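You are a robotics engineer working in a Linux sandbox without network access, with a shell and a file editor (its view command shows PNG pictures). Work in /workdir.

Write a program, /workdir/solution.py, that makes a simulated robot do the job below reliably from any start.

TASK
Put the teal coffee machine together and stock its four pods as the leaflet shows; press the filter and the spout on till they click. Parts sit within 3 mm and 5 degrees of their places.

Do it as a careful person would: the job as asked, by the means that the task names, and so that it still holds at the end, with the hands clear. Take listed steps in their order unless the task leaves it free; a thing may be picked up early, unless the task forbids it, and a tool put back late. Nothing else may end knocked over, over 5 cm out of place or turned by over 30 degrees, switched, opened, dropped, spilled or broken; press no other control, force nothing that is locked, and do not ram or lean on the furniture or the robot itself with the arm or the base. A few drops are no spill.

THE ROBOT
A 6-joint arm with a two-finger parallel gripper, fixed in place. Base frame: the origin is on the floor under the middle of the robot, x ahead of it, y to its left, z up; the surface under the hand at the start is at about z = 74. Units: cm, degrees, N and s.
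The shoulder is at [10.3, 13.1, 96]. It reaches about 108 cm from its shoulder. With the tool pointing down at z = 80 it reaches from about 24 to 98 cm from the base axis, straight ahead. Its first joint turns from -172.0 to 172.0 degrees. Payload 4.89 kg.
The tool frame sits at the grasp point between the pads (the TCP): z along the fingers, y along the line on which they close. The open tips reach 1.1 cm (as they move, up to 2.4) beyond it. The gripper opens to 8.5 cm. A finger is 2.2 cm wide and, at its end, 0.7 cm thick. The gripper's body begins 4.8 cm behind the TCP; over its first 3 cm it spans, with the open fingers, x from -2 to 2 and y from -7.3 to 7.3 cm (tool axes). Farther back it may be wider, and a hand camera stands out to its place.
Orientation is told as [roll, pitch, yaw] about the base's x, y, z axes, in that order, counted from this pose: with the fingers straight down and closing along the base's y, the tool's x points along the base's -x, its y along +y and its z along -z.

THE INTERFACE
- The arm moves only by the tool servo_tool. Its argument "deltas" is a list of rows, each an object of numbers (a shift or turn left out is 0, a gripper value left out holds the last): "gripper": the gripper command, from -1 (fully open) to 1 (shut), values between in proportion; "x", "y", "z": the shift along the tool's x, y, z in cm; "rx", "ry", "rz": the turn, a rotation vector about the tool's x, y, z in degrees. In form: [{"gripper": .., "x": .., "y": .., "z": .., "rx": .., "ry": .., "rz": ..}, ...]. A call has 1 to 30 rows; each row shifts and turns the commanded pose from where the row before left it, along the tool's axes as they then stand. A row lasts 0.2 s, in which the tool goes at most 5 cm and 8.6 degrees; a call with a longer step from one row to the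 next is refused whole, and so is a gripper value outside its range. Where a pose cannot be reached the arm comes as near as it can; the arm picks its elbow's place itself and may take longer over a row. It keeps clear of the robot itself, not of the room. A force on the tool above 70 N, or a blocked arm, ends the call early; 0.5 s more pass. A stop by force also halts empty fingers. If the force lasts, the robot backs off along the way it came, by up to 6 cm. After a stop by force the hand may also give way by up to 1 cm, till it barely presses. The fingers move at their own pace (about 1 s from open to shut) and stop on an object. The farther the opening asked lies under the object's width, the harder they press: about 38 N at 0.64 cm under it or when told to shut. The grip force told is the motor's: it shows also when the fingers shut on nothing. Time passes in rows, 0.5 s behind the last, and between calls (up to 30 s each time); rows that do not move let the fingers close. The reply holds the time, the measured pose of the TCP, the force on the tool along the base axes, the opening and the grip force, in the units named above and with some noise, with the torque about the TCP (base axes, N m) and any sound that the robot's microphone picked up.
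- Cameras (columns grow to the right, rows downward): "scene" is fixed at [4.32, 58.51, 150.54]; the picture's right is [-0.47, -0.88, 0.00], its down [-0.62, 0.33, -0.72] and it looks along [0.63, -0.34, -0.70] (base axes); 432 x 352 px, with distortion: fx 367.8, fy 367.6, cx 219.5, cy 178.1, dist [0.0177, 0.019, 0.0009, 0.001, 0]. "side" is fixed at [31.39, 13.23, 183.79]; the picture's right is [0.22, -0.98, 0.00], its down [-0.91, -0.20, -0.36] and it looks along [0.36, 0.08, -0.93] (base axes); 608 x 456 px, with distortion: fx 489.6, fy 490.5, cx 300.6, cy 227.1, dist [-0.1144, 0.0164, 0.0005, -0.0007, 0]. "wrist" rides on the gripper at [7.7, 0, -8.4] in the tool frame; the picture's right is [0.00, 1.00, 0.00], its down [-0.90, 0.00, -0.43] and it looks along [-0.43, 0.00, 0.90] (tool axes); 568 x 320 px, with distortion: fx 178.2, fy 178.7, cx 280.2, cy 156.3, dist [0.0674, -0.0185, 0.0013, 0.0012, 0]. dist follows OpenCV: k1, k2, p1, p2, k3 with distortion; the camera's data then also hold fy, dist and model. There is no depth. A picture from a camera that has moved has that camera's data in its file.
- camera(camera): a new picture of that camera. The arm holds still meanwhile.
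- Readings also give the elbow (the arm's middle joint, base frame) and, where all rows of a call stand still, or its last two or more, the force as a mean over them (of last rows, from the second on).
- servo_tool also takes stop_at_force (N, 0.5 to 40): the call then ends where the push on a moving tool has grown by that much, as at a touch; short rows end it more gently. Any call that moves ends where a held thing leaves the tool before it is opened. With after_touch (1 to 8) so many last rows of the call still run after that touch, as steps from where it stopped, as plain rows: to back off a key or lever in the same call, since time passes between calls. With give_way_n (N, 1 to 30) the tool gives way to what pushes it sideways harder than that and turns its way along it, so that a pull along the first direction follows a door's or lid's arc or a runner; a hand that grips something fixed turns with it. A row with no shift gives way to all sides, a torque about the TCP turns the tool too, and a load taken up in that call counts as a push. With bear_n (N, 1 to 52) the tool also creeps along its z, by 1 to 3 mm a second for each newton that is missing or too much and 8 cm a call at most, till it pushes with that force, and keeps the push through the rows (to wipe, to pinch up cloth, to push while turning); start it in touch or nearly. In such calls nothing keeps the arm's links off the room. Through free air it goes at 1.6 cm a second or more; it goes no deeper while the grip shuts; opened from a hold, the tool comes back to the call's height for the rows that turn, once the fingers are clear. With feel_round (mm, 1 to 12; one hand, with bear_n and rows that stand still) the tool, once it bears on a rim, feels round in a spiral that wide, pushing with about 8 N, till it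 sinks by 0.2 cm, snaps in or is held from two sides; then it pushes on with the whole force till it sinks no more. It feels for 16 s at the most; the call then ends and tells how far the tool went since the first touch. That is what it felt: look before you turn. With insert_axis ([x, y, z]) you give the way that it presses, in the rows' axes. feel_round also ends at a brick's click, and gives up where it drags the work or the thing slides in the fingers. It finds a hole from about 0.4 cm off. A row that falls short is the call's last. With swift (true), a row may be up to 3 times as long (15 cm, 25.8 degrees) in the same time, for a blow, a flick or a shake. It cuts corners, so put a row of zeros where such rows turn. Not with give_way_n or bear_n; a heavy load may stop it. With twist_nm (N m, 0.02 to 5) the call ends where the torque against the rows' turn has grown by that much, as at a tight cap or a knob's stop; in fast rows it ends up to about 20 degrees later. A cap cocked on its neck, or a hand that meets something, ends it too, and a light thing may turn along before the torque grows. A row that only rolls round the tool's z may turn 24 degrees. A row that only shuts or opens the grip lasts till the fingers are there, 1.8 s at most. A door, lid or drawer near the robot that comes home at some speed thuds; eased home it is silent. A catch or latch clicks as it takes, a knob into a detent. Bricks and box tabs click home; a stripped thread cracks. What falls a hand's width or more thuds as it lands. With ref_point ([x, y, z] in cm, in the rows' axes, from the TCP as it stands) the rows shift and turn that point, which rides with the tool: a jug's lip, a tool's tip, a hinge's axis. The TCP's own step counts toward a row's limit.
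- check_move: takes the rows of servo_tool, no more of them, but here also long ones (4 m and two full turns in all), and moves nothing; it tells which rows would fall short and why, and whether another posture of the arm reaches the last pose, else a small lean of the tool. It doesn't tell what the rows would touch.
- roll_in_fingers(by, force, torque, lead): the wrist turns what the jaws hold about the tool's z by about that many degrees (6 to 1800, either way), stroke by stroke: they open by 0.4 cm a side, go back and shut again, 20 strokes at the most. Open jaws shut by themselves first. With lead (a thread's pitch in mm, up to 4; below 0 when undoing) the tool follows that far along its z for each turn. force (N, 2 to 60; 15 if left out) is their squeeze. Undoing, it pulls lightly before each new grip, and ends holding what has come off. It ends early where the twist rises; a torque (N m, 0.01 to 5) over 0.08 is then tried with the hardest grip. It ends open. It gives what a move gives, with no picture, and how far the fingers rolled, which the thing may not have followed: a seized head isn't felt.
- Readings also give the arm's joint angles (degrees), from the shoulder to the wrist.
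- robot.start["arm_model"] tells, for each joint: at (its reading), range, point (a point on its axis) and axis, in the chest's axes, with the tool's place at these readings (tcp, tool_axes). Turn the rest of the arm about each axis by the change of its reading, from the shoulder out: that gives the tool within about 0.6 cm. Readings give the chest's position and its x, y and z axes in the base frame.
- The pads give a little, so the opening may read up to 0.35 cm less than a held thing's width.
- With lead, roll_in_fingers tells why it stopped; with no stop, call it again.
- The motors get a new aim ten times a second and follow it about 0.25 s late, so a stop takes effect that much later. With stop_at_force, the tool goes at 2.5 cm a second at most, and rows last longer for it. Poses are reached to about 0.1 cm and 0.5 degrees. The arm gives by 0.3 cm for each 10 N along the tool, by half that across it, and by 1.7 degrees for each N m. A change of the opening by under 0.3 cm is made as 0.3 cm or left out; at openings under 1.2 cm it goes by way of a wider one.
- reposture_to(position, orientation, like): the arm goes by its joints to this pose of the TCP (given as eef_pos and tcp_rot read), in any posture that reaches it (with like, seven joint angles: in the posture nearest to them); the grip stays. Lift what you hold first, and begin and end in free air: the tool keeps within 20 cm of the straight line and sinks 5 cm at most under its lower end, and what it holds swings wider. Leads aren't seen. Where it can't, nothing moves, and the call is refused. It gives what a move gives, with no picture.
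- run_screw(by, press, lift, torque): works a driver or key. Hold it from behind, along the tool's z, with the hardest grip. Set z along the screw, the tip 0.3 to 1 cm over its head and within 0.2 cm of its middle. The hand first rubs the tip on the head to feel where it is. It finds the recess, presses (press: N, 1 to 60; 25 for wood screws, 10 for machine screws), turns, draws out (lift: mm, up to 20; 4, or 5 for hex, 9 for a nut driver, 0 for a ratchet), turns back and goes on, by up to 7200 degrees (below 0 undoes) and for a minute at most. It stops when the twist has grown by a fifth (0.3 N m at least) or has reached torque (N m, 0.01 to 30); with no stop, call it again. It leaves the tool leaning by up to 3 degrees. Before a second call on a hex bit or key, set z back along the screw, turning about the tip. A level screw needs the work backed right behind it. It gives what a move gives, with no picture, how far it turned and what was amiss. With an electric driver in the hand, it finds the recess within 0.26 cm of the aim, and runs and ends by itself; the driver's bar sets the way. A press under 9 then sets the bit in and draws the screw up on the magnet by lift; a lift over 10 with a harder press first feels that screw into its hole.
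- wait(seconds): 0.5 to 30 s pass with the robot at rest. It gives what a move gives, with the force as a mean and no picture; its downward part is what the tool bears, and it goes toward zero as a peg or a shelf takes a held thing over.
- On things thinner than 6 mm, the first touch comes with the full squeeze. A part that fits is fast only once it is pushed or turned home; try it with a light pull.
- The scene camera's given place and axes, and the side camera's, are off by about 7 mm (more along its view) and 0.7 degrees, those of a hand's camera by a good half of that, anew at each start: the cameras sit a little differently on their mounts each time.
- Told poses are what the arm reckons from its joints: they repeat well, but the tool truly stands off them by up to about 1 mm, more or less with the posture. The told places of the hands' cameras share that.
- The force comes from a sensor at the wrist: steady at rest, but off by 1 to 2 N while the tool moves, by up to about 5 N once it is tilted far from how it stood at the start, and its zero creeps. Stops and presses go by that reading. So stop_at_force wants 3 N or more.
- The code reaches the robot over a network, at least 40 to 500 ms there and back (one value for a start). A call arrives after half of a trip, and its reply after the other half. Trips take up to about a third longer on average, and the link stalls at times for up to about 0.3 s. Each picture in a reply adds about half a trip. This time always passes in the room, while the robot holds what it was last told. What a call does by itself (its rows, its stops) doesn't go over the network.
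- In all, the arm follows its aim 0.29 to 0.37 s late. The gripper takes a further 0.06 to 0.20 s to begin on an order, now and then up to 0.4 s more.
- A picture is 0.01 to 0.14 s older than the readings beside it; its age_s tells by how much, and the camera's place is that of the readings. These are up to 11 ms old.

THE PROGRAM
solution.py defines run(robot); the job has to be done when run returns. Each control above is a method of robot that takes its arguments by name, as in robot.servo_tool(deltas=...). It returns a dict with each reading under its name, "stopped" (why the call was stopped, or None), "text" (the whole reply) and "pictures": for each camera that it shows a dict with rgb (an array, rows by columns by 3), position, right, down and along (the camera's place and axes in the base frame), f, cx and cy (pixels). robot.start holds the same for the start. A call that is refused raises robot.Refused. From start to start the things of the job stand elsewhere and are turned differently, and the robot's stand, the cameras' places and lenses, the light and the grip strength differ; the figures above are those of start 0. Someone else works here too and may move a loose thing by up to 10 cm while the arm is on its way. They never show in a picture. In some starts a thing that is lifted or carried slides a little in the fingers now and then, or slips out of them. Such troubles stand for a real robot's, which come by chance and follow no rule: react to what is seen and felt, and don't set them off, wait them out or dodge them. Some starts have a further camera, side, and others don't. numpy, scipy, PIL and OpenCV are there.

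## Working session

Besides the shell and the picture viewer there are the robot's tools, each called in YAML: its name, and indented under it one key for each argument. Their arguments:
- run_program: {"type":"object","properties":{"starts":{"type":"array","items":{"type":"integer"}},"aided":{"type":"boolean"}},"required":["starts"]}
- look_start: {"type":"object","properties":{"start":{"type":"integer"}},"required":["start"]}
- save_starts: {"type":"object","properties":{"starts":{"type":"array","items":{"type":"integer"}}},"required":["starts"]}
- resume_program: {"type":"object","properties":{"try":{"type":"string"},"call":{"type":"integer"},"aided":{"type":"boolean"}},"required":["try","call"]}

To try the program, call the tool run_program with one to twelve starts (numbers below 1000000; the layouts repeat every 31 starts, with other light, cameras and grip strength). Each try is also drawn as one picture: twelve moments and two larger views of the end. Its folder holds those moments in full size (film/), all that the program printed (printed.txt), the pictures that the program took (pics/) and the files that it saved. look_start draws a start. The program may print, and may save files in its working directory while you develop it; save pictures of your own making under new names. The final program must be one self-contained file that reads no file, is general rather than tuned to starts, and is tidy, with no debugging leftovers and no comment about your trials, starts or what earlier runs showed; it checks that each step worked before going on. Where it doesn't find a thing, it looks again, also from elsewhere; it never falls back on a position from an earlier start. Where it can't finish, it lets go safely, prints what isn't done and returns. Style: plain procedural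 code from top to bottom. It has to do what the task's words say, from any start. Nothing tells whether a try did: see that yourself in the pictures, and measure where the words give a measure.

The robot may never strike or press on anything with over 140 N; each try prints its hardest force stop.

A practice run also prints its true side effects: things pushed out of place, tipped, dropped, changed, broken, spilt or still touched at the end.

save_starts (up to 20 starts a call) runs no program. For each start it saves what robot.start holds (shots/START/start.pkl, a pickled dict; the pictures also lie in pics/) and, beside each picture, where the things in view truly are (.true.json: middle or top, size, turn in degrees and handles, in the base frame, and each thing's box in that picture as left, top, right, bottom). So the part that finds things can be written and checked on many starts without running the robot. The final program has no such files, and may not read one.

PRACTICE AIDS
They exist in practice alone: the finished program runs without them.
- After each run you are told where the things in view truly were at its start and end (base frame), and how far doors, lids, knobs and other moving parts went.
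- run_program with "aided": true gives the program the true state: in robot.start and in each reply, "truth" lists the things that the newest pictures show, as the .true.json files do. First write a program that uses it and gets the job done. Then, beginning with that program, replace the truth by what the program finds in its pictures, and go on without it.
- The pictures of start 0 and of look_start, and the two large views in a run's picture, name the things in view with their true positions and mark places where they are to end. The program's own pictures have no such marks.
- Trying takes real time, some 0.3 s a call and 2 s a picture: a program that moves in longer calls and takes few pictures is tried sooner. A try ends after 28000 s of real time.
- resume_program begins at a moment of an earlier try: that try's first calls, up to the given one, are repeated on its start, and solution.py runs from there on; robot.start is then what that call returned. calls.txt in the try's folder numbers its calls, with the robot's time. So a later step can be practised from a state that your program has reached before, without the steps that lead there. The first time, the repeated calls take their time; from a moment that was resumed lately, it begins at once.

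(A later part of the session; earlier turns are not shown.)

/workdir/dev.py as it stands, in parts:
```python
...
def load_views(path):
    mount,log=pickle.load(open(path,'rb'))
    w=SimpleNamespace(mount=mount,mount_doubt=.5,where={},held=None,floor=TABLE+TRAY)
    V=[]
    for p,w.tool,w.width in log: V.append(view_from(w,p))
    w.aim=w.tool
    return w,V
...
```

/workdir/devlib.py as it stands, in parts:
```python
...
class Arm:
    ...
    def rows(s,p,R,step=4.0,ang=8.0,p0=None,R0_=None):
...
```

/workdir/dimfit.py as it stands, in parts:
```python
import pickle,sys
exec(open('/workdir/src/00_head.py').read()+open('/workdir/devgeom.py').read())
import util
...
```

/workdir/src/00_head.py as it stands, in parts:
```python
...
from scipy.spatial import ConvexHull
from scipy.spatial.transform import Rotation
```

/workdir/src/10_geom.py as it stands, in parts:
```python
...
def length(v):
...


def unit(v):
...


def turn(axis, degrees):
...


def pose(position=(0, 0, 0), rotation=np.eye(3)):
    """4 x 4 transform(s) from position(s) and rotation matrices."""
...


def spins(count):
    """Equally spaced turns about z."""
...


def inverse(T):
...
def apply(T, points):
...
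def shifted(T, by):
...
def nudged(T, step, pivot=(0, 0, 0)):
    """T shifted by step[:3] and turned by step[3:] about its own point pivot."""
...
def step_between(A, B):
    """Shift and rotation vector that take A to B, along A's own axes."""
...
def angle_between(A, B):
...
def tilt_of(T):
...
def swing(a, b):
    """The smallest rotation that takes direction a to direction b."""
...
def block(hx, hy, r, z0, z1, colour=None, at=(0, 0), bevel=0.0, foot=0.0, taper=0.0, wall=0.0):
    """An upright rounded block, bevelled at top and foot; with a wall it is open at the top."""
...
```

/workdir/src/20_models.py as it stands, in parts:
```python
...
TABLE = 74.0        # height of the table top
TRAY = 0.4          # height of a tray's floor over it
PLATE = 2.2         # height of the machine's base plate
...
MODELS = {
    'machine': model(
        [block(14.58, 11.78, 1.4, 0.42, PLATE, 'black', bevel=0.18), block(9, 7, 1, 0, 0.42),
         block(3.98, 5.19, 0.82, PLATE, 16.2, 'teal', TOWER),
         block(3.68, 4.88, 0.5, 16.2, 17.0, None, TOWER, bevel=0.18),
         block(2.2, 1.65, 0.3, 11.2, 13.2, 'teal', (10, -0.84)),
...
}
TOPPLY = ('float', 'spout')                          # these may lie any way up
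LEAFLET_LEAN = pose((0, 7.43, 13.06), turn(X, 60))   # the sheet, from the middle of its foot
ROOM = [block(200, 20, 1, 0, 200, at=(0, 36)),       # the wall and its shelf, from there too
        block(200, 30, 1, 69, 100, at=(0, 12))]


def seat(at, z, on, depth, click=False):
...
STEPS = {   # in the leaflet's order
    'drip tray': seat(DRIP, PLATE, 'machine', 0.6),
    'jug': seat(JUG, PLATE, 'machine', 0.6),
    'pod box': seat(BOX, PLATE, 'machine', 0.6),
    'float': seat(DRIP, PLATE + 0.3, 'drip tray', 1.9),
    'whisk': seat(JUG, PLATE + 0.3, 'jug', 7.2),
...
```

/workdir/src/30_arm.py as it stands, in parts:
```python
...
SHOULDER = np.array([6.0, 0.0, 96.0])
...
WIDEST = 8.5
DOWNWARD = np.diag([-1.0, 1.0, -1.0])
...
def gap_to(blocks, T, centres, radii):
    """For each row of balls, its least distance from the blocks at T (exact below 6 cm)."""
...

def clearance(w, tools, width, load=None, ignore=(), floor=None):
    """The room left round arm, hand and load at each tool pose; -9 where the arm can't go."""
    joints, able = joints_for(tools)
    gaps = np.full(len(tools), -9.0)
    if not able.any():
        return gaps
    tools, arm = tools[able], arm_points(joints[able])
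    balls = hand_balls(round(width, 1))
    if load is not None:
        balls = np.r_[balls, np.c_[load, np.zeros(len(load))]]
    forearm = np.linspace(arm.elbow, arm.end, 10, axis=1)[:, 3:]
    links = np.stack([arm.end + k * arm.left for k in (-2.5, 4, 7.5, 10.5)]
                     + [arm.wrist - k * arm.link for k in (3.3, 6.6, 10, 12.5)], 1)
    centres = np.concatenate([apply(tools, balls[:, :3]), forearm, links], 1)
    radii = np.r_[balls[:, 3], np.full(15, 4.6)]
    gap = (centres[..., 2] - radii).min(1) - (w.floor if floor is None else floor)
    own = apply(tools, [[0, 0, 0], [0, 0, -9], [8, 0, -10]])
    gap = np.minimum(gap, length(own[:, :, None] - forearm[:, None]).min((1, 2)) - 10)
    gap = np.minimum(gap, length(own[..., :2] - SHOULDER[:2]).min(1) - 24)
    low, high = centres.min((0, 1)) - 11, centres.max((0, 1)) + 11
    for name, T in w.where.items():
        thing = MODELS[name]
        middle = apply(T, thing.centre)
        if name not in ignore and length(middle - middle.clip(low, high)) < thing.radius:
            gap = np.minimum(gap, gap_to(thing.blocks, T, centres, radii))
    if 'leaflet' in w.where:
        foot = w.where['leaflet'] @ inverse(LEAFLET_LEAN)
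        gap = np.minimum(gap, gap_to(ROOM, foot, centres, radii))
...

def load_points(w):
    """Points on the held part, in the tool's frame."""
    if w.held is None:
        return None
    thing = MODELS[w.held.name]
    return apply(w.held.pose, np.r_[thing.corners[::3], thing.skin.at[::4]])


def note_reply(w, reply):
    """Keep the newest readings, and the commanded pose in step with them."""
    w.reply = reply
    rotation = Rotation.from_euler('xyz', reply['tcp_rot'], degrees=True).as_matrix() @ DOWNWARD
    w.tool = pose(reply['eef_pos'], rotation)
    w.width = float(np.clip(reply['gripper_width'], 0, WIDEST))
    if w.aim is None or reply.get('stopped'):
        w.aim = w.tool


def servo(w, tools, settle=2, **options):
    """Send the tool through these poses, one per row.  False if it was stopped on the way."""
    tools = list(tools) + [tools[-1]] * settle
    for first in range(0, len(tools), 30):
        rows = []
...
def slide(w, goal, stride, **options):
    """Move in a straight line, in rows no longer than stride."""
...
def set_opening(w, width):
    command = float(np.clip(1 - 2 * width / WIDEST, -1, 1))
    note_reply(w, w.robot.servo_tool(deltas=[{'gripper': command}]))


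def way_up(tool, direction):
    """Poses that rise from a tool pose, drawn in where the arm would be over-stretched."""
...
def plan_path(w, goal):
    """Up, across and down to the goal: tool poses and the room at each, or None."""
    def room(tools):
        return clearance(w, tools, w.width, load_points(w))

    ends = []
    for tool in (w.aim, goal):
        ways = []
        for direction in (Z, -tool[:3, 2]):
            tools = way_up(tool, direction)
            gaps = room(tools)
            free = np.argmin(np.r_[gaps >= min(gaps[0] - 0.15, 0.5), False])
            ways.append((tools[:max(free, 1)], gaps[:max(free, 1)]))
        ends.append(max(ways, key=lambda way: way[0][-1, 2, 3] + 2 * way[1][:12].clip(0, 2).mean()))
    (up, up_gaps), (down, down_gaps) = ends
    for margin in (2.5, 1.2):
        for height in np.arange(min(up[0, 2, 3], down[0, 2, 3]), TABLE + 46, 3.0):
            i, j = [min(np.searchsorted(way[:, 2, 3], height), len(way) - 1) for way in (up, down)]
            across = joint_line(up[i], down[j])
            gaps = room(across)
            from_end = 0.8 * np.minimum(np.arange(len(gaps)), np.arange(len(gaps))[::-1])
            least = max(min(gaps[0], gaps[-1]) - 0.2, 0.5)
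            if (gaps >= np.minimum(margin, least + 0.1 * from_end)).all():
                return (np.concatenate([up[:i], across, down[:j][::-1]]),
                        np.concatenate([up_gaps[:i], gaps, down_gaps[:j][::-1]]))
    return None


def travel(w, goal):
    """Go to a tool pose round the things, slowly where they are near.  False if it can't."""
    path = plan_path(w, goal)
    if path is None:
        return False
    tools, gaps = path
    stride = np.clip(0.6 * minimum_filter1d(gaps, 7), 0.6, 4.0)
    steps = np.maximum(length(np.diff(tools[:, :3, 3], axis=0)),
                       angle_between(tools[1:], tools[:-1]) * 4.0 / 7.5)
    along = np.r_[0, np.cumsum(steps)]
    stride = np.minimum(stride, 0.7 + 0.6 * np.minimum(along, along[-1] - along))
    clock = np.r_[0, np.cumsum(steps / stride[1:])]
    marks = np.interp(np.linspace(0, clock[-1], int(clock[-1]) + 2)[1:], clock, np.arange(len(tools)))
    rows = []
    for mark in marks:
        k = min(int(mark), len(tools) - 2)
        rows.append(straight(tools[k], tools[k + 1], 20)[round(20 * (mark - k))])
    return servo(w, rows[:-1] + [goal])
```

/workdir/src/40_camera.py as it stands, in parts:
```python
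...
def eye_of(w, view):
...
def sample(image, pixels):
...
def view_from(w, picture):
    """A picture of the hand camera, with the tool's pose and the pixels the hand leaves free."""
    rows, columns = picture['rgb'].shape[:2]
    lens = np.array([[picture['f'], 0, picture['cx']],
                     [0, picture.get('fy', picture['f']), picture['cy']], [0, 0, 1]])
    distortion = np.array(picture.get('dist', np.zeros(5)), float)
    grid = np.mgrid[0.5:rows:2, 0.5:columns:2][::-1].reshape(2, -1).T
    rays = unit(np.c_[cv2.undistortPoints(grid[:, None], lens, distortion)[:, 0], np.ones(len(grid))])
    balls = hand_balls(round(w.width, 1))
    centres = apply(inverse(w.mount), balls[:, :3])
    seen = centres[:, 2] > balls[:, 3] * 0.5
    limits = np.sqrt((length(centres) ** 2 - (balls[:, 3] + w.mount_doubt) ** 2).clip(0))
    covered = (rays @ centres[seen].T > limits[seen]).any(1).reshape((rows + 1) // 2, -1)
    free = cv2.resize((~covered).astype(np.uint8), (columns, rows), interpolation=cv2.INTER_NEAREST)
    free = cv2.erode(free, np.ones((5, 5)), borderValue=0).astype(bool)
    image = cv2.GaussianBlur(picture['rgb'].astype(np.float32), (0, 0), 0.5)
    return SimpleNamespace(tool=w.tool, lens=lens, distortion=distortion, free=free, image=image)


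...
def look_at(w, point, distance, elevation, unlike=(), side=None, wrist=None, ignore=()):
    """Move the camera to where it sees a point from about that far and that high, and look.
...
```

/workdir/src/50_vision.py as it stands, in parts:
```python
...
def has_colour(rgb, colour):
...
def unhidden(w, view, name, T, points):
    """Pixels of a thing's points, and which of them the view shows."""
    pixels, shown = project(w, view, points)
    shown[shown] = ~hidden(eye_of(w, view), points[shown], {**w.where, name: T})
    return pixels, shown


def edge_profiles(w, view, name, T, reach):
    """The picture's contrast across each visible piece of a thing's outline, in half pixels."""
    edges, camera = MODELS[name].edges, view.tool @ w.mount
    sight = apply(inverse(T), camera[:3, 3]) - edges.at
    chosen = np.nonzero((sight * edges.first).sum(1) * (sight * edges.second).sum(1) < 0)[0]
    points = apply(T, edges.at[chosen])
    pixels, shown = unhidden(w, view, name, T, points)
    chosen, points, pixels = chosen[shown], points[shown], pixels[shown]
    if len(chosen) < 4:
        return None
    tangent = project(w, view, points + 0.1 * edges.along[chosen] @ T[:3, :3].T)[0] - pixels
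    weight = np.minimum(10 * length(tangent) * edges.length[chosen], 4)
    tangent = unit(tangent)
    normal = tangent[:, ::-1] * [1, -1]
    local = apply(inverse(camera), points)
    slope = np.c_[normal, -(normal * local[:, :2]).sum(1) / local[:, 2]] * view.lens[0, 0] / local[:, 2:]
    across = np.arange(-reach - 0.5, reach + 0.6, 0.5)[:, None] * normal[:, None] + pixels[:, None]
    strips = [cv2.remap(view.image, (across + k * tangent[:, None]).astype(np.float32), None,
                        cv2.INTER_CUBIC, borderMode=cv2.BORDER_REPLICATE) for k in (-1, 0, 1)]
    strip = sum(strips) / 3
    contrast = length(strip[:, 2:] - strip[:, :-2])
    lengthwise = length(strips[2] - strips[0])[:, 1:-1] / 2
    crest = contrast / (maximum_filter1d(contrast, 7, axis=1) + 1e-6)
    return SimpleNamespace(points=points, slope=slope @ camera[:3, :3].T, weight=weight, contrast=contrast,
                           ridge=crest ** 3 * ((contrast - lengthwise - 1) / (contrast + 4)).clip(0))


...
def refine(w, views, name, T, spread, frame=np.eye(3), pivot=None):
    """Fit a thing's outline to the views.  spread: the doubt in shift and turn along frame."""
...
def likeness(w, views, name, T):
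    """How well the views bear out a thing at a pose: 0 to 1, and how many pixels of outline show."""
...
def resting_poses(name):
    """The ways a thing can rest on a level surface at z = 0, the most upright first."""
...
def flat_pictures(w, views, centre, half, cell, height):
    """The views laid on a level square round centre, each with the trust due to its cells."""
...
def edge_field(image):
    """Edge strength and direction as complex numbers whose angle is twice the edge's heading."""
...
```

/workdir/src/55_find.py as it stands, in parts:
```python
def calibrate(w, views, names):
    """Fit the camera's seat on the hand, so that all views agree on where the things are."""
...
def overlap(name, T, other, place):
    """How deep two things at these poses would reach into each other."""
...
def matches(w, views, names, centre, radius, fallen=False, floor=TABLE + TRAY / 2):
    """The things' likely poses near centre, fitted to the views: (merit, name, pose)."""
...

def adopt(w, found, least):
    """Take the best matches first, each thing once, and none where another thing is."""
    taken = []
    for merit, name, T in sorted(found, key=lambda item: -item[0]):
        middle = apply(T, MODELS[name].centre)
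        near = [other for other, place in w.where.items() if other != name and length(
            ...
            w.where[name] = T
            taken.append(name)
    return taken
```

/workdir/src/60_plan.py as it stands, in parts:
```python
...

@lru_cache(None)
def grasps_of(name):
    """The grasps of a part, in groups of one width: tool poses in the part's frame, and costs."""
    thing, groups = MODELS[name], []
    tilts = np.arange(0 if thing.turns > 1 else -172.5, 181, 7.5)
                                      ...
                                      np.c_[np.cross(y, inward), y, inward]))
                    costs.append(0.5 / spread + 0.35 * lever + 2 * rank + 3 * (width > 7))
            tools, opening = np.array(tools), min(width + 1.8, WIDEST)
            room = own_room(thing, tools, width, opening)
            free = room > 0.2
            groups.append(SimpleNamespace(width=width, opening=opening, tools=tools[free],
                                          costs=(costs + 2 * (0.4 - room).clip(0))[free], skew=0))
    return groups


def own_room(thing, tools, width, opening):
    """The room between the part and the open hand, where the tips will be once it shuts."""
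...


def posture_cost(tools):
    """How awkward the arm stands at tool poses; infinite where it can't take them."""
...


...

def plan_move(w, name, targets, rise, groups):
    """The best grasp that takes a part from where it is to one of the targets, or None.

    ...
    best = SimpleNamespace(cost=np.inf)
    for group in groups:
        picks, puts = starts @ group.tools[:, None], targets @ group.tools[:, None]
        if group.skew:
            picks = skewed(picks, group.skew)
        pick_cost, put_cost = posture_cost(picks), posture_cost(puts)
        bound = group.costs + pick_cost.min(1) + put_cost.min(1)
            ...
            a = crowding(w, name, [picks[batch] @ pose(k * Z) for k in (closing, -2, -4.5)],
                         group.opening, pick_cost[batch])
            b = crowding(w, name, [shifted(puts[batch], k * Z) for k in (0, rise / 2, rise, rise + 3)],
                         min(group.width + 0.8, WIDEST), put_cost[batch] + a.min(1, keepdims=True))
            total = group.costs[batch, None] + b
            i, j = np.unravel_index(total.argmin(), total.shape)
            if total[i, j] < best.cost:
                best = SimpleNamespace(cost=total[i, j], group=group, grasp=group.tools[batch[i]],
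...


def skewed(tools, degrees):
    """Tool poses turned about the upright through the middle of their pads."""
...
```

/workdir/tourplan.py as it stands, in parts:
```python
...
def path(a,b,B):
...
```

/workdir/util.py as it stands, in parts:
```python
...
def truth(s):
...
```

```bash
cd /workdir && python3 - <<'E'
import re
s=open('src/00_head.py').read()
s=s.replace("from scipy.spatial.transform import Rotation\n","""from scipy.spatial.transform import Rotation


class Trouble(Exception):
    \"\"\"A step did not work out as planned.\"\"\"
""")
open('src/00_head.py','w').write(s)

s=open('src/20_models.py').read()
s=s.replace("""ROOM = [block(200, 20, 1, 0, 200, at=(0, 36)),       # the wall and its shelf, from there too
        block(200, 30, 1, 69, 100, at=(0, 12))]
""","""ROOM = [block(200, 20, 1, 0, 200, at=(0, 36)),       # the wall and its shelf, from there too
        block(200, 30, 1, 69, 100, at=(0, 12))]
TABLE_TOP = (-31, 88), (-58, 18)                     # and the table's edges
""")
open('src/20_models.py','w').write(s)

s=open('src/30_arm.py').read()
a=s.index("    low, high = centres.min");b=s.index("def load_points")
s=s[:a]+"""    gaps[able] = np.minimum(gap, room_for(w, centres, radii, ignore))
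    return gaps


"""+s[b:]
s=s.replace("def clearance(w, tools, width, load=None, ignore=(), floor=None):","""def bench(w):
    \"\"\"The frame of table and wall, at the leaflet's foot.\"\"\"
    return w.where['leaflet'] @ inverse(LEAFLET_LEAN)


def room_for(w, centres, radii, ignore=()):
    \"\"\"For each row of balls, its least distance from the known things and the wall.\"\"\"
    gap = gap_to(ROOM, bench(w), centres, radii) if 'leaflet' in w.where else np.full(len(centres), 6.0)
    low, high = centres.min((0, 1)) - 6 - np.max(radii), centres.max((0, 1)) + 6 + np.max(radii)
    for name, T in w.where.items():
        thing = MODELS[name]
        middle = apply(T, thing.centre)
        if name not in ignore and length(middle - middle.clip(low, high)) < thing.radius:
            gap = np.minimum(gap, gap_to(thing.blocks, T, centres, radii))
    return gap


def clearance(w, tools, width, load=None, ignore=()):""")
s=s.replace("(w.floor if floor is None else floor)","w.floor")
s=s.replace("""        w.aim = w.tool

""","""        w.aim = w.tool
    if w.held and w.width < w.held.width / 2:
        name, w.held = w.held.name, None
        w.hint[name] = w.tool[:3, 3]
        raise Trouble(f'the {name} slipped out of the fingers')

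""",1)
s=s.replace("""    note_reply(w, w.robot.servo_tool(deltas=[{'gripper': command}]))
""","""    note_reply(w, w.robot.servo_tool(deltas=[{'gripper': command}]))
""")
s=s.replace("for margin in (2.5, 1.2):","for margin in (3.5, 1.2):")
s=s.replace("""    return servo(w, rows[:-1] + [goal])
""","""    if not servo(w, rows[:-1] + [goal]) and length(w.tool[:3, 3] - goal[:3, 3]) > 0.5:
        raise Trouble(f"the arm was stopped on its way ({w.reply['stopped']})")
    return True
""").replace("False if it can't.\"\"\"\n    path","False if there is no way.\"\"\"\n    path")
open('src/30_arm.py','w').write(s)

s=open('src/40_camera.py').read()
s=s.replace("""    return SimpleNamespace(tool=w.tool, lens=lens, distortion=distortion, free=free, image=image)""","""    return SimpleNamespace(tool=w.tool, lens=lens, distortion=distortion, free=free, image=image,
                           load={w.held.name: w.tool @ w.held.pose} if w.held else {})""")
s=s.replace("""    return None
""","""    raise Trouble('no place to look from can be reached')
""")
open('src/40_camera.py','w').write(s)

s=open('src/50_vision.py').read()
s=s.replace("{**w.where, name: T})\n    return pixels","{**w.where, **view.load, name: T})\n    return pixels")
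open('src/50_vision.py','w').write(s)

s=open('src/55_find.py').read()
a=s.index("def adopt")
s=s[:a]+'''def note_place(w, name, T):
    """Keep where a thing is.  What is seated on the machine goes with the machine."""
    w.where[name] = T
    if name == 'machine':
        w.where.update({part: T @ place for part, place in w.seated.items()})


def adopt(w, found, least):
    """Take the best matches first, each thing once, and none where another thing is."""
    taken = []
    for merit, name, T in sorted(found, key=lambda item: -item[0]):
        near = [other for other, place in w.where.items()
                if other != name and not (name == 'machine' and other in w.seated)
                and length(place[:3, 3] - T[:3, 3]) < 2 * (MODELS[name].radius + MODELS[other].radius)]
        if merit > least and name not in taken and all(overlap(name, T, o, w.where[o]) < 0.35 for o in near):
            note_place(w, name, T)
            taken.append(name)
    return taken


def table_spots(w, step, inset):
    """A grid of points on the table."""
    xs, ys = [np.arange(low + inset, high - inset + 0.1, step) for low, high in TABLE_TOP]
    return apply(bench(w), [(x, y, 0) for x in xs for y in ys]) * [1, 1, 0] + TABLE * Z


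def search(w, name, near, everywhere=True):
    """Look for a thing round a point, then all over the table.  Returns the views that show it."""
    spots = table_spots(w, 17, 8)
    spots = spots[np.argsort(length(spots - near))] if everywhere else []
    large = MODELS[name].radius > 10
    for spot in [near * [1, 1, 0] + TABLE * Z, *spots]:
        views = []
        for elevation in (85, 62, 62):
            views.append(look_at(w, spot + 4 * Z, 36 if large else 25, elevation, views, ignore=w.where))
        found = matches(w, views, [name], spot, 15, not large)
        if not large and length((spot - w.where['machine'][:3, 3])[:2]) < 30:
            found += matches(w, views, [name], spot, 15, True, TABLE + PLATE + 0.2)
        if adopt(w, found, 0.17):
            return views
    return None


def review(w, view, skip=()):
    """Find again whatever this view shows to have left its place."""
    for name in [name for name in w.where if name not in w.seated and name not in skip]:
        thing, T = MODELS[name], w.where[name]
        shown = unhidden(w, view, name, T, apply(T, thing.skin.at))[1].mean()
        if shown > 0.2 and length(eye_of(w, view) - T[:3, 3]) < 30 + thing.radius:
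            fitted = refine(w, [view], name, T, [0.15, 0.15, 0.1, 0.2, 0.2, 1])
            if likeness(w, [view], name, fitted)[0] < 0.2:
                search(w, name, apply(T, thing.centre), everywhere=False)


def survey(w):
    """Find the machine and the leaflet, calibrate the camera on the machine, and find the parts."""
    views = []
    for bearings in ((-38, 0, 38), (76, 19, -19, -76)):
        for bearing in bearings:
            if travel(w, pose(rotation=turn(Z, bearing)) @ pose((52, 0, TABLE + 36), turn(Y, -20) @ DOWNWARD)):
                views.append(look(w))
        for name in ('machine', 'leaflet'):
            adopt(w, matches(w, views, [name], (55, 0), 70, floor=TABLE), 0.2)
        if len(w.where) == 2:
            break
    else:
        raise Trouble('the machine and its leaflet were not both found')

    w.floor = TABLE + 16
    for _ in range(4):
        middle, close = apply(w.where['machine'], 4 * Z), []
        for wrist, elevation in ((-110, 60), (0, 85), (110, 60), (0, 45)):
            close.append(look_at(w, middle, 27, elevation, close, wrist=wrist, ignore=['machine']))
        adopt(w, matches(w, close, ['machine'], middle, 14, floor=TABLE), 0.1)
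        told_mount = w.mount
        calibrate(w, close, ['machine'])
        if min(likeness(w, [view], 'machine', w.where['machine'])[0] for view in close) > 0.35:
            break
        w.mount = told_mount

    found, beside = [], apply(inverse(bench(w)), middle)[0]
    for side in (-1, 1):
        tray = [look_at(w, apply(bench(w), (beside + side * x, y, 4)), 26, 85)
                for x, y in ((28, -26), (28, -10), (41, -8), (41, -24))]
        found += matches(w, tray, list(STEPS), apply(bench(w), (beside + side * 34, -18, 0)), 27)
        close += tray
    adopt(w, found, 0.15)
    calibrate(w, close, [name for name in w.where if name != 'leaflet'])
    adopt(w, matches(w, views + close, ['leaflet'], bench(w)[:3, 3], 6, floor=TABLE), 0.2)
    w.mount_doubt = 0.2
    for name in [name for name in STEPS if name not in w.where]:
        if not search(w, name, middle):
            raise Trouble(f'the {name} was not found')
    w.floor = TABLE + TRAY
'''
open('src/55_find.py','w').write(s)

s=open('src/60_plan.py').read()
s=s.replace("""            tools, opening = np.array(tools), min(width + 1.8, WIDEST)
            room = own_room(thing, tools, width, opening)
            free = room > 0.2
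            groups.append(SimpleNamespace(width=width, opening=opening, tools=tools[free],
                                          costs=(costs + 2 * (0.4 - room).clip(0))[free], skew=0))
    return groups
""","""            tools = np.array(tools)
            for skew in (0, 7, -7, 14, -14, 20, -20) if name == 'tank' else (0,):
                opening = min(width + 1.8 + abs(skew) / 10, WIDEST)
                room = own_room(thing, skewed(tools, skew), width, opening)
                total = costs + 2 * (0.4 - room).clip(0) + abs(skew) / 3
                groups.append(SimpleNamespace(width=width, opening=opening, skew=skew,
                                              tools=tools[room > 0.2], costs=total[room > 0.2]))
    return groups
""")
a=s.index("def skewed");sk=s[a:];s=s[:a].rstrip()+"\n"
s=s.replace("@lru_cache(None)\ndef grasps_of",sk+"\n\n@lru_cache(None)\ndef grasps_of")
a=s.index("def own_room");b=s.index("def posture_cost");o=s[a:b];s=s[:a]+s[b:]
s=s.replace("@lru_cache(None)\ndef grasps_of",o+"@lru_cache(None)\ndef grasps_of")
s=s.replace("def plan_move(w, name, targets, rise, groups):","def plan_move(w, name, targets, rise):").replace("for group in groups:","for group in grasps_of(name):")
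s=s.replace("""        picks, puts = starts @ group.tools[:, None], targets @ group.tools[:, None]
        if group.skew:
            picks = skewed(picks, group.skew)
""","""        if group.costs.min() > best.cost:
            continue
        picks = skewed(starts @ group.tools[:, None], group.skew)
        puts = targets @ group.tools[:, None]
""")
s=s.replace("""                         group.opening, pick_cost[batch])
""","""                         group.opening, pick_cost[batch])
            if group.skew:
                turned = (picks[batch] @ inverse(group.tools[batch, None])).reshape(-1, 4, 4)
                room = room_for(w, apply(turned, MODELS[name].skin.at), 0.0, [name])
                a[room.reshape(a.shape) < 0.3] = np.inf
""")
s=s.replace("costs.append(0.5 / spread + 0.35 * lever + 2 * rank + 3 * (width > 7))","costs.append(0.6 / spread + 0.35 * lever + 2 * rank + 3 * (width > 7))")
s+='''

def bare_spots(w, name):
    """A few spots within easy reach where a picture shows bare table with room for the part."""
    size = MODELS[name].radius
    spots = table_spots(w, 3, size + 2)
    room = room_for(w, (spots + 2 * Z)[:, None], size + 4, [name])
    cost = (np.abs(length((spots - SHOULDER)[:, :2]) - 60).clip(8) / 2 - room
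            + length(spots - w.where.get(name, w.tool)[:3, 3]) / 20)
    cost[room < -2] = np.inf
    for _ in range(4):
        centre = spots[cost.argmin()]
        images, trusts = flat_pictures(w, [look_at(w, centre, 30, 85)], centre, 70, 0.3, TABLE)
        bare = has_colour(images[0], 'table') & (np.abs(edge_field(images[0])) < 0.3) & (trusts[0] > 0.5)
        clear = 0.3 * cv2.distanceTransform(np.pad(bare, 1).astype(np.uint8), cv2.DIST_L2, 5)
        x, y = (np.rint((spots - centre)[:, :2] / 0.3).astype(int) + 71).clip(0, 142).T
        good = [k for k in np.argsort(cost) if cost[k] < np.inf and clear[y[k], x[k]] > size + 1]
        if good:
            return spots[good[:12:3]]
        cost[length(spots - centre) < 9] = np.inf
    raise Trouble('no bare spot on the table was found')


def plan_stopover(w, name):
    """A move that sets the part down within easy reach, as upright as one grasp can get it."""
    spots = bare_spots(w, name)
    for rest in resting_poses(name):
        steady = rest[2, 2] > 0.9 or apply(rest, MODELS[name].balance)[2] < 0.7 * MODELS[name].radius
        if steady and (rest[2, 2] > 0.9 or rest[2, 2] > w.where[name][2, 2] + 0.4):
            plan = plan_move(w, name, (pose(spots)[:, None] @ spins(12) @ rest).reshape(-1, 4, 4), 2)
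            if plan:
                return plan
    raise Trouble(f'no grasp on the {name} can be reached')
'''
open('src/60_plan.py','w').write(s)
E
cat > src/70_act.py <<'E'

# ---------------------------------------------------------------- handling the parts


def levelled(T):
    """A pose that is nearly upright, made quite upright."""
    return pose(T[:3, 3], swing(T[:3, 2], Z) @ T[:3, :3]) if tilt_of(T) < 3 else T


def confirm(w, name, views):
    """Refit a loose part to the views; False if the newest one doesn't show it there."""
    T = levelled(w.where[name])
    lean = 0.3 if tilt_of(T) < 1 and name != 'spout' else 2.0
    T = refine(w, views, name, T, [0.25, 0.25, 0.15, lean, lean, 2.5])
    score, pixels = likeness(w, views[-1:], name, T)
    if score > 0.3 or pixels < 20:
        w.where[name] = T
    return w.where[name] is T


def darkness(w, views, name, T):
    """How much darker than their surroundings the part's marks look at a pose."""
    ratios = []
    for at, normal, aside in MARKS[name]:
        points = apply(T, np.array(at) + np.outer([0, -1, 1], aside))
        for view in views:
            pixels, shown = unhidden(w, view, name, T, points + 0.02 * T[:3, :3] @ normal)
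            if shown.all() and unit(eye_of(w, view) - points[0]) @ T[:3, :3] @ normal > 0.3:
                mark, *beside = sample(view.image, pixels[None])[0].sum(1) + 15
                ratios.append(1 - mark / min(beside))
    return sum(ratios) / (len(ratios) + 2)


def study(w, name):
    """Look at a part from its sides and ends, to tell how it leans and which end is which."""
    thing, T = MODELS[name], w.where[name]
    centre = apply(T, thing.centre)
    lengthwise = Y if name == 'spout' else Z
    along = unit(T[:3, :3] @ lengthwise * [1, 1, 0] + 1e-3)
    views = []
    for bearing in (90, -90, 0, 180) if name == 'spout' else (0, 180):
        side = turn(Z, bearing) @ along * np.cos(np.radians(40)) + Z * np.sin(np.radians(40))
        views.append(look_at(w, centre, 17, 40, side=side, ignore=[name]))
    if name == 'spout':
        fits = [refine(w, views, name, nudged(T, np.r_[0, 0, 0, roll * T[:3, 1]], thing.blocks[0].centre),
                       [0.4, 0.4, 0.4, 8, 8, 4]) for roll in (0, -20, 20, -45, 45)]
        T = max(fits, key=lambda fit: likeness(w, views, name, fit)[0])
    other = T @ nudged(np.eye(4), np.r_[0, 0, 0, 180 * np.cross(X, lengthwise)], thing.centre)
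    w.where[name] = max(T, other, key=lambda fit: darkness(w, views, name, fit))
    return views


def locate(w, name):
    """Look at a part afresh, and for it if it isn't where it was.  Returns views that show it."""
    views = None
    if name in w.where:
        thing = MODELS[name]
        w.hint[name] = apply(w.where[name], thing.centre)
        views = [look_at(w, w.hint[name], 17 + thing.radius, 72, ignore=[name])]
        review(w, views[0], [name])
        if not confirm(w, name, views):
            del w.where[name]
    if name not in w.where:
        views = search(w, name, w.hint[name])
        if not views:
            raise Trouble(f'the {name} was not found')
    if name == 'spout' or name == 'float' and tilt_of(w.where[name]) > 45:
        views = study(w, name)
    return views


def fit_held(w, view, spread):
    """The held part's pose in the tool's frame as a view shows it, and how well it matches."""
    name, T = w.held.name, view.tool @ w.held.pose
    T = refine(w, [view], name, T, spread, view.tool[:3, :3], apply(inverse(w.held.pose), Z))
    return inverse(view.tool) @ T, likeness(w, [view], name, T)[0]


def check_hold(w, view):
    """Follow the held part if it has slid in the fingers."""
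    kept = fit_held(w, view, [0.03, 0.03, 0.03, 0.2, 0.2, 0.2])
    slid = fit_held(w, view, [0.4, 0.03, 0.5, 0.2, 5, 0.2])
    w.held.pose = slid[0] if slid[1] > kept[1] + 0.06 else kept[0]
    view.load = {w.held.name: view.tool @ w.held.pose}


def pick_up(w, name, plan, views):
    """Close the fingers on a part, after a last look at it from just short of the grasp."""
    group, relative = plan.group, inverse(w.where[name]) @ plan.pick
    set_opening(w, group.opening)
    if not travel(w, plan.pick @ pose(-4.5 * Z)):
        raise Trouble(f'there is no way to the {name}')
    if not confirm(w, name, views + [look(w)]):
        raise Trouble(f'the {name} is no longer where it was')
    goal = w.where[name] @ relative
    for back, stride in ((3.5, 0.5), (0, 0.4)):
        slide(w, goal @ pose(-back * Z), stride, stop_at_force=7, settle=0 if back else 1)
        if length(w.tool[:3, 3] - apply(goal, -back * Z)) > 0.4:
            raise Trouble(f'the fingers met something on their way to the {name}')
    set_opening(w, 0)
    if not -0.6 < w.width - group.width < 0.45 + abs(group.skew) / 12:
        set_opening(w, group.opening)
        raise Trouble(f'the fingers did not close on the {name}')
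    del w.where[name]
    half_turned = skewed(goal, -group.skew / 2) @ inverse(plan.grasp)
    w.held = SimpleNamespace(name=name, width=w.width, pose=inverse(w.tool) @ half_turned)
    view, skew = look(w), abs(group.skew)
    T = refine(w, [view], name, half_turned, [0.12 + skew / 100] * 2 + [0.08, 0.4, 0.4, 0.7 + skew / 2],
               pivot=apply(plan.grasp, Z))
    w.held.pose = inverse(w.tool) @ T


def rise(w, height):
    """Lift the hand by about that much, by the way with the most room."""
    ways = [way_up(w.aim, direction)[:int(height / 0.6) + 1] for direction in (Z, -w.aim[:3, 2])]
    tools = max(ways, key=lambda way: len(way) * clearance(w, way, w.width, load_points(w)).clip(-1, 1).mean()
                + len(way) + (way is ways[0]))
    servo(w, tools[1:] if len(tools) > 1 else tools)


def let_go(w):
    """Open the fingers a little and draw them clear."""
    name, width = w.held.name, w.held.width
    T, w.held = w.tool @ w.held.pose, None
    set_opening(w, width + 1.0)
    w.where[name] = T
    rise(w, 5)


def set_down(w, target):
    """Stand the held part on the table."""
    def tool_at(height):
        return shifted(target @ inverse(w.held.pose), height * Z)

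    floor, w.floor = w.floor, TABLE
    arrived = travel(w, tool_at(2.5))
    w.floor = floor
    if not arrived:
        raise Trouble('there is no way to the bare spot')
    check_hold(w, look(w))
    slide(w, tool_at(0.9), 0.3, stop_at_force=5, settle=0) and slide(w, tool_at(-0.8), 0.1, stop_at_force=4)
    let_go(w)


def follow_machine(w, views):
    """Refit the machine to the views; if the newest shows it gone, find it and return False."""
    T = refine(w, views, 'machine', w.where['machine'], [0.15, 0.15, 0.08, 0.1, 0.1, 0.4])
    score, pixels = likeness(w, views[-1:], 'machine', T)
    if score > 0.25 or pixels < 100:
        note_place(w, 'machine', T)
        return True
    if not search(w, 'machine', T[:3, 3]):
        raise Trouble('the machine was not found')
    return False


def height_over(w, seat):
    """How far the held part is above a seat."""
    return (w.tool @ w.held.pose)[2, 3] - seat[2, 3]


def put_in(w, name, place):
    """Bring the held part over its place on the machine and lower it in by feel."""
    step = STEPS[name]

    def tool_at(height):
        return shifted(w.where['machine'] @ place @ inverse(w.held.pose), height * Z)

    for _ in range(3):
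        for height in (max(19 - place[2, 3], step.depth + 5), step.depth + 1.2):
            if not travel(w, tool_at(height)):
                raise Trouble(f'there is no way to the place of the {name}')
            view = look(w)
            check_hold(w, view)
            if not follow_machine(w, [view]):
                break
        else:
            break
    if clearance(w, tool_at(0)[None], w.width)[0] < 0:
        raise Trouble(f'the {name} no longer sits in the fingers as planned')
    seat = w.where['machine'] @ place
    slide(w, tool_at(step.depth + 0.6), 0.3)
    for height, stride in ((step.depth - 0.6, 0.1), (1.5, 0.35), (-0.5, 0.1)):
        if height < height_over(w, seat) and not slide(w, tool_at(height), stride, stop_at_force=5, settle=0):
            break
    down = (w.tool[:3, :3].T @ -Z).tolist()
    if height_over(w, seat) > 0.2:
        servo(w, [w.aim] * 3, bear_n=25 if step.click else 10, feel_round=4, insert_axis=down)
        w.aim = w.tool
    let_go(w)


def sits_right(w, name, place):
    """Whether a new picture shows the part in its place."""
    view = look(w)
    follow_machine(w, [view])
    seat = w.where['machine'] @ place
    T = refine(w, [view], name, seat, [0.2, 0.2, 0.1, 1.5, 1.5, 2])
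    return likeness(w, [view], name, T)[0] > 0.15


def install(w, name):
    """One go at a part: to its place if a single grasp allows it, else to a stopover."""
    step = STEPS[name]
    views = locate(w, name)
    plan = plan_move(w, name, w.where['machine'] @ step.place @ spins(MODELS[name].turns), step.depth + 1.2)
    if plan is None or plan.cost > 9:
        plan = plan_stopover(w, name)
        pick_up(w, name, plan, views)
        rise(w, 3)
        set_down(w, plan.target)
        return
    place = inverse(w.where['machine']) @ plan.target
    pick_up(w, name, plan, views)
    rise(w, 3)
    put_in(w, name, place)
    if sits_right(w, name, place):
        w.seated[name] = place
        note_place(w, 'machine', w.where['machine'])


def run(robot):
    w = SimpleNamespace(robot=robot, aim=None, held=None, where={}, seated={}, hint={},
                        floor=TABLE + 27, mount_doubt=0.5)
    note_reply(w, robot.start)
    picture = robot.start['pictures']['wrist']
    axes = Rotation.from_matrix(np.transpose([picture[key] for key in ('right', 'down', 'along')]))
    w.mount = inverse(w.tool) @ pose(picture['position'], axes.as_matrix())
    survey(w)
    for name in STEPS:
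        for _ in range(4):
            try:
                install(w, name)
            except Trouble as trouble:
                print(f'{name}: {trouble}')
                if w.held:
                    return
                rise(w, 5)
            if name in w.seated:
                break
        else:
            break
    rise(w, 12)
E
python3 - <<'E'
s=open('/workdir/src/20_models.py').read()
s=s.replace("TOPPLY = ","""MARKS = {   # dark marks that tell a part's ends apart: place, outward normal, step to the lighter sides
    'float': [((0, 0, 0), -Z, 0.6 * X), ((0, 0, 0), -Z, 0.6 * Y)],
    'spout': [((1.4 * s, 1.3, z), s * X, 0.4 * Y) for s in (-1, 1) for z in (0.3, 0.7, 1.1)]
    + [((0.47 * s, -2.5, -0.5), s * X, 0.9 * Y) for s in (-1, 1)]
    + [((0, -2.97, -0.5), -Y, 0.9 * X), ((0, -2.5, -1.1), -Z, 0.9 * X), ((0, 2.5, 0), -Z, 1.1 * X)]}
TOPPLY = """)
open('/workdir/src/20_models.py','w').write(s)
E
cat > hooks.py <<'E'
# ---- dev hooks
import os,sys,time,pickle,traceback
np.set_printoptions(suppress=True,linewidth=220,precision=2)
NAMES={'teal coffee machine':'machine','drip tray':'drip tray','red float':'float','cup grid':'cup grid','grey pod box':'pod box','grey box lid':'box lid','frother jug':'jug','frother whisk':'whisk','round frother lid':'round lid','clear water tank':'tank','black tank lid':'tank lid','brew unit':'brew unit','teal machine hood':'hood','gold coffee pod':'gold pod','purple coffee pod':'purple pod','green coffee pod':'green pod'}
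D=SimpleNamespace(f=None,calls=0,pics=0,truth={},w=None,t0=time.time(),cpu=0,depth=0)
def LOG(*a):
    if D.f is None: D.f=open('log.txt','w')
    print(f'[{D.calls}]',*a,file=D.f,flush=True)
class Spy:
    def __init__(s,r): s.r=r;s.start=r.start;s.Refused=r.Refused
    def __getattr__(s,k):
        f=getattr(s.r,k)
        def g(**a):
            D.calls+=1;r=f(**a)
            if r.get('truth'):
                t=r['truth'];t=t['things'] if isinstance(t,dict) else t
                D.truth={NAMES.get(x['name'],x['name']):x for x in t}
            o={x:y for x,y in a.items() if x!='deltas'}
            if k!='camera':
                txt=[l for l in r['text'].split('\n') if not l.split(':')[0].strip() in ('clock','eef_pos','tcp_rot','force','moment','gripper_width','finger_force','joint angles','elbow','chest position','chest axes')]
                if D.calls==1: LOG(r['text'])
                if r['stopped'] or 'bear_n' in o or len(txt)>1 or 'sound' in r['text']: LOG('   ',k,len(a.get('deltas',[])),{x:y for x,y in o.items() if x!='insert_axis'},'F',r['force'],'M',r['moment'],'w',r['gripper_width'],'z',r['eef_pos'][2],'|',' '.join(txt)[:400])
            return r
        return g
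def terr(name,T):
    t=D.truth.get(name)
    if not t or tilt_of(T)>20: return ''
    c=apply(T,MODELS[name].centre)
    y=(np.degrees(np.arctan2(T[1,0],T[0,0]))-t['yaw']+90)%180-90
    return f"err {c-t['centre']}"+(f' yaw {y:.1f}' if MODELS[name].turns<3 else '')
_look=look
def look(w):
    v=_look(w);v.id=D.calls;D.w=w
    d=dict(vars(v));d['image']=cv2.imencode('.png',v.image.clip(0,255).round().astype(np.uint8))[1];d['free']=cv2.imencode('.png',v.free.astype(np.uint8))[1]
    pickle.dump((d,w.mount,dict(w.where),dict(w.seated),w.width),open(f'view{v.id:03d}.pkl','wb'));return v
def wrap(n,after=None,before=None):
    f=globals()[n]
    def g(*a,**k):
        s=before(*a,**k) if before else None
        r=f(*a,**k)
        if after: after(r,s,*a,**k)
        return r
    globals()[n]=g
def snap(w,name):
    d={k:v for k,v in vars(w).items() if k not in ('robot','reply')};d['held']=w.held and vars(w.held)
    pickle.dump(d,open(f'state{D.calls:03d}.pkl','wb'));LOG('=====',name,'clock',w.reply['clock'],'real',round(time.time()-D.t0))
wrap('install',before=snap)
wrap('survey',lambda r,s,w:LOG('survey',{n:terr(n,T) for n,T in list(w.where.items())[:3]}))
wrap('search',lambda r,s,w,n,*a,**k:LOG('  search ->',n,bool(r),w.where.get(n,np.eye(4))[:3,3],'tilt',tilt_of(w.where.get(n,np.eye(4))).round(),r and np.round(likeness(w,r,n,w.where[n]),2)),lambda w,n,near,**k:LOG('  search',n,near,k))
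wrap('confirm',lambda r,s,w,n,v:LOG('  confirm',r,np.round(likeness(w,v[-1:],n,w.where[n]),2),'moved',w.where[n][:3,3]-s[:3,3],'z',w.where[n][2,3].round(2),terr(n,w.where[n])),lambda w,n,v:w.where[n])
wrap('study',lambda r,s,w,n:LOG('  study',np.round(likeness(w,r,n,w.where[n]),2),'dark',round(darkness(w,r,n,w.where[n]),2),'up',w.where[n][2,:],'turned',angle_between(s,w.where[n]).round()),lambda w,n:w.where[n])
wrap('plan_move',lambda p,s,w,n,*a:LOG('  plan',p and f'cost {p.cost:.1f} width {p.group.width} skew {p.group.skew} tcp {p.grasp[:3,3]} pick tilt {180-tilt_of(p.pick):.0f} put tilt {180-tilt_of(p.target@p.grasp):.0f}'))
wrap('pick_up',lambda r,s,w,n,p,v:LOG('  picked w',w.width,'held-plan',step_between(np.eye(4),w.held.pose@p.grasp),terr(n,w.tool@w.held.pose)))
wrap('check_hold',lambda r,s,w,v:LOG('  hold',step_between(np.eye(4),w.held.pose@inverse(s)),np.round(likeness(w,[v],w.held.name,v.tool@w.held.pose),2),'w',w.width,terr(w.held.name,w.tool@w.held.pose)),lambda w,v:w.held.pose)
wrap('follow_machine',lambda r,s,w,v:LOG('  machine',r,step_between(s,w.where['machine']),np.round(likeness(w,v[-1:],'machine',w.where['machine']),2),terr('machine',w.where['machine'])),lambda w,v:w.where['machine'])
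def _lg(w):
    e=step_between(w.where['machine']@STEPS[w.held.name].place,w.tool@w.held.pose);LOG('  let go at',e[:3],'tilt',tilt_of(w.tool@w.held.pose).round(1),'F',w.reply['force'])
wrap('let_go',before=_lg)
def _sr(r,s,w,n,place):
    t,m=D.truth.get(n),D.truth.get('machine');e=''
    if t: e=apply(inverse(w.where['machine']@STEPS[n].place),t['centre'])-MODELS[n].centre
    LOG('  sits',r,'TRUE off seat',e)
wrap('sits_right',_sr)
_run=run;_survey=survey;_print=print
def print(*a,**k):
    _print(*a,**k)
    if not k: LOG('PRINT',*a)
def run(robot):
    global survey,note_reply
    if os.path.exists('/workdir/resume.pkl'):
        d=pickle.load(open('/workdir/resume.pkl','rb'))
        def survey(w): vars(w).update(d);w.held=d['held'] and SimpleNamespace(**d['held'])
        robot.start['pictures']={'wrist':dict(position=[0,0,0],right=X,down=Y,along=Z)}
        for n in d['seated']: D.skip=d['seated']
    try: _run(Spy(robot))
    except Exception: LOG(traceback.format_exc());_print('CRASH')
    LOG('END',D.w and list(D.w.seated),'real',round(time.time()-D.t0),'cpu',round(time.process_time()))
E
sed -i 's/held=None,floor=TABLE+TRAY)/held=None,floor=TABLE+TRAY,seated={},hint={})/' dev.py
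python3 build.py hooks.py && python3 -c "import solution"
```

```text
1501 lines
```

run_program:
  starts: [24]
  aided: true

```text
start 24: the program ran to its end; ended at 176 s after 79 calls; force stops 0; side effects: none; picture: runs/010_start24/film.png
truly, at the start (base frame, cm): teal coffee machine middle [63.1, -11.7, 82.5], turned 180.0 degrees; drip tray middle [55.1, 18.0, 75.5], turned -157.0 degrees; red float middle [47.7, 23.4, 75.4], turned -174.0 degrees; cup grid middle [54.5, 30.0, 75.2], turned -90.0 degrees; grey pod box middle [74.5, 30.5, 78.4], turned -90.0 degrees; grey box lid middle [74.5, 22.0, 75.5], turned -90.0 degrees; frother jug middle [64.5, 30.5, 78.1], turned -90.0 degrees; frother whisk middle [62.9, 20.7, 77.5], turned -168.0 degrees; round frother lid middle [75.0, 13.7, 75.6], turned -90.0 degrees; clear water tank middle [73.8, -45.4, 81.4], turned -146.0 degrees; black tank lid middle [63.7, -48.1, 75.6], turned -8.0 degrees; brew unit middle [74.5, -31.5, 77.7], turned -90.0 degrees; teal machine hood middle [62.3, -34.0, 76.9], turned -90.0 degrees; gold coffee pod middle [52.7, -43.0, 75.8], turned -90.0 degrees; purple coffee pod middle [51.5, -32.8, 75.8], turned 17.0 degrees; green coffee pod middle [52.7, -49.1, 75.8], turned -90.0 degrees
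truly, at the end (base frame, cm): teal coffee machine middle [63.0, -11.7, 82.5], turned 180.0 degrees; drip tray middle [53.0, -4.9, 77.3], turned 180.0 degrees; red float middle [47.7, 23.4, 75.4], turned -174.0 degrees; cup grid middle [54.5, 30.0, 75.2], turned -90.0 degrees; grey pod box middle [74.5, 30.5, 78.4], turned -90.0 degrees; grey box lid middle [74.5, 22.0, 75.5], turned -90.0 degrees; frother jug middle [64.5, 30.5, 78.1], turned -90.0 degrees; frother whisk middle [62.9, 20.7, 77.5], turned -168.0 degrees; round frother lid middle [75.0, 13.7, 75.6], turned -90.0 degrees; clear water tank middle [73.8, -45.4, 81.4], turned -146.0 degrees; black tank lid middle [63.7, -48.1, 75.6], turned -8.0 degrees; brew unit middle [74.5, -31.5, 77.7], turned -90.0 degrees; teal machine hood middle [62.3, -34.0, 76.9], turned -90.0 degrees; gold coffee pod middle [52.7, -43.0, 75.8], turned -90.0 degrees; purple coffee pod middle [51.5, -32.8, 75.8], turned 17.0 degrees; green coffee pod middle [52.7, -49.1, 75.8], turned -90.0 degrees
jug: the fingers met something on their way to the jug
jug: the fingers met something on their way to the jug
jug: the fingers met something on their way to the jug
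jug: the fingers met something on their way to the jug
```

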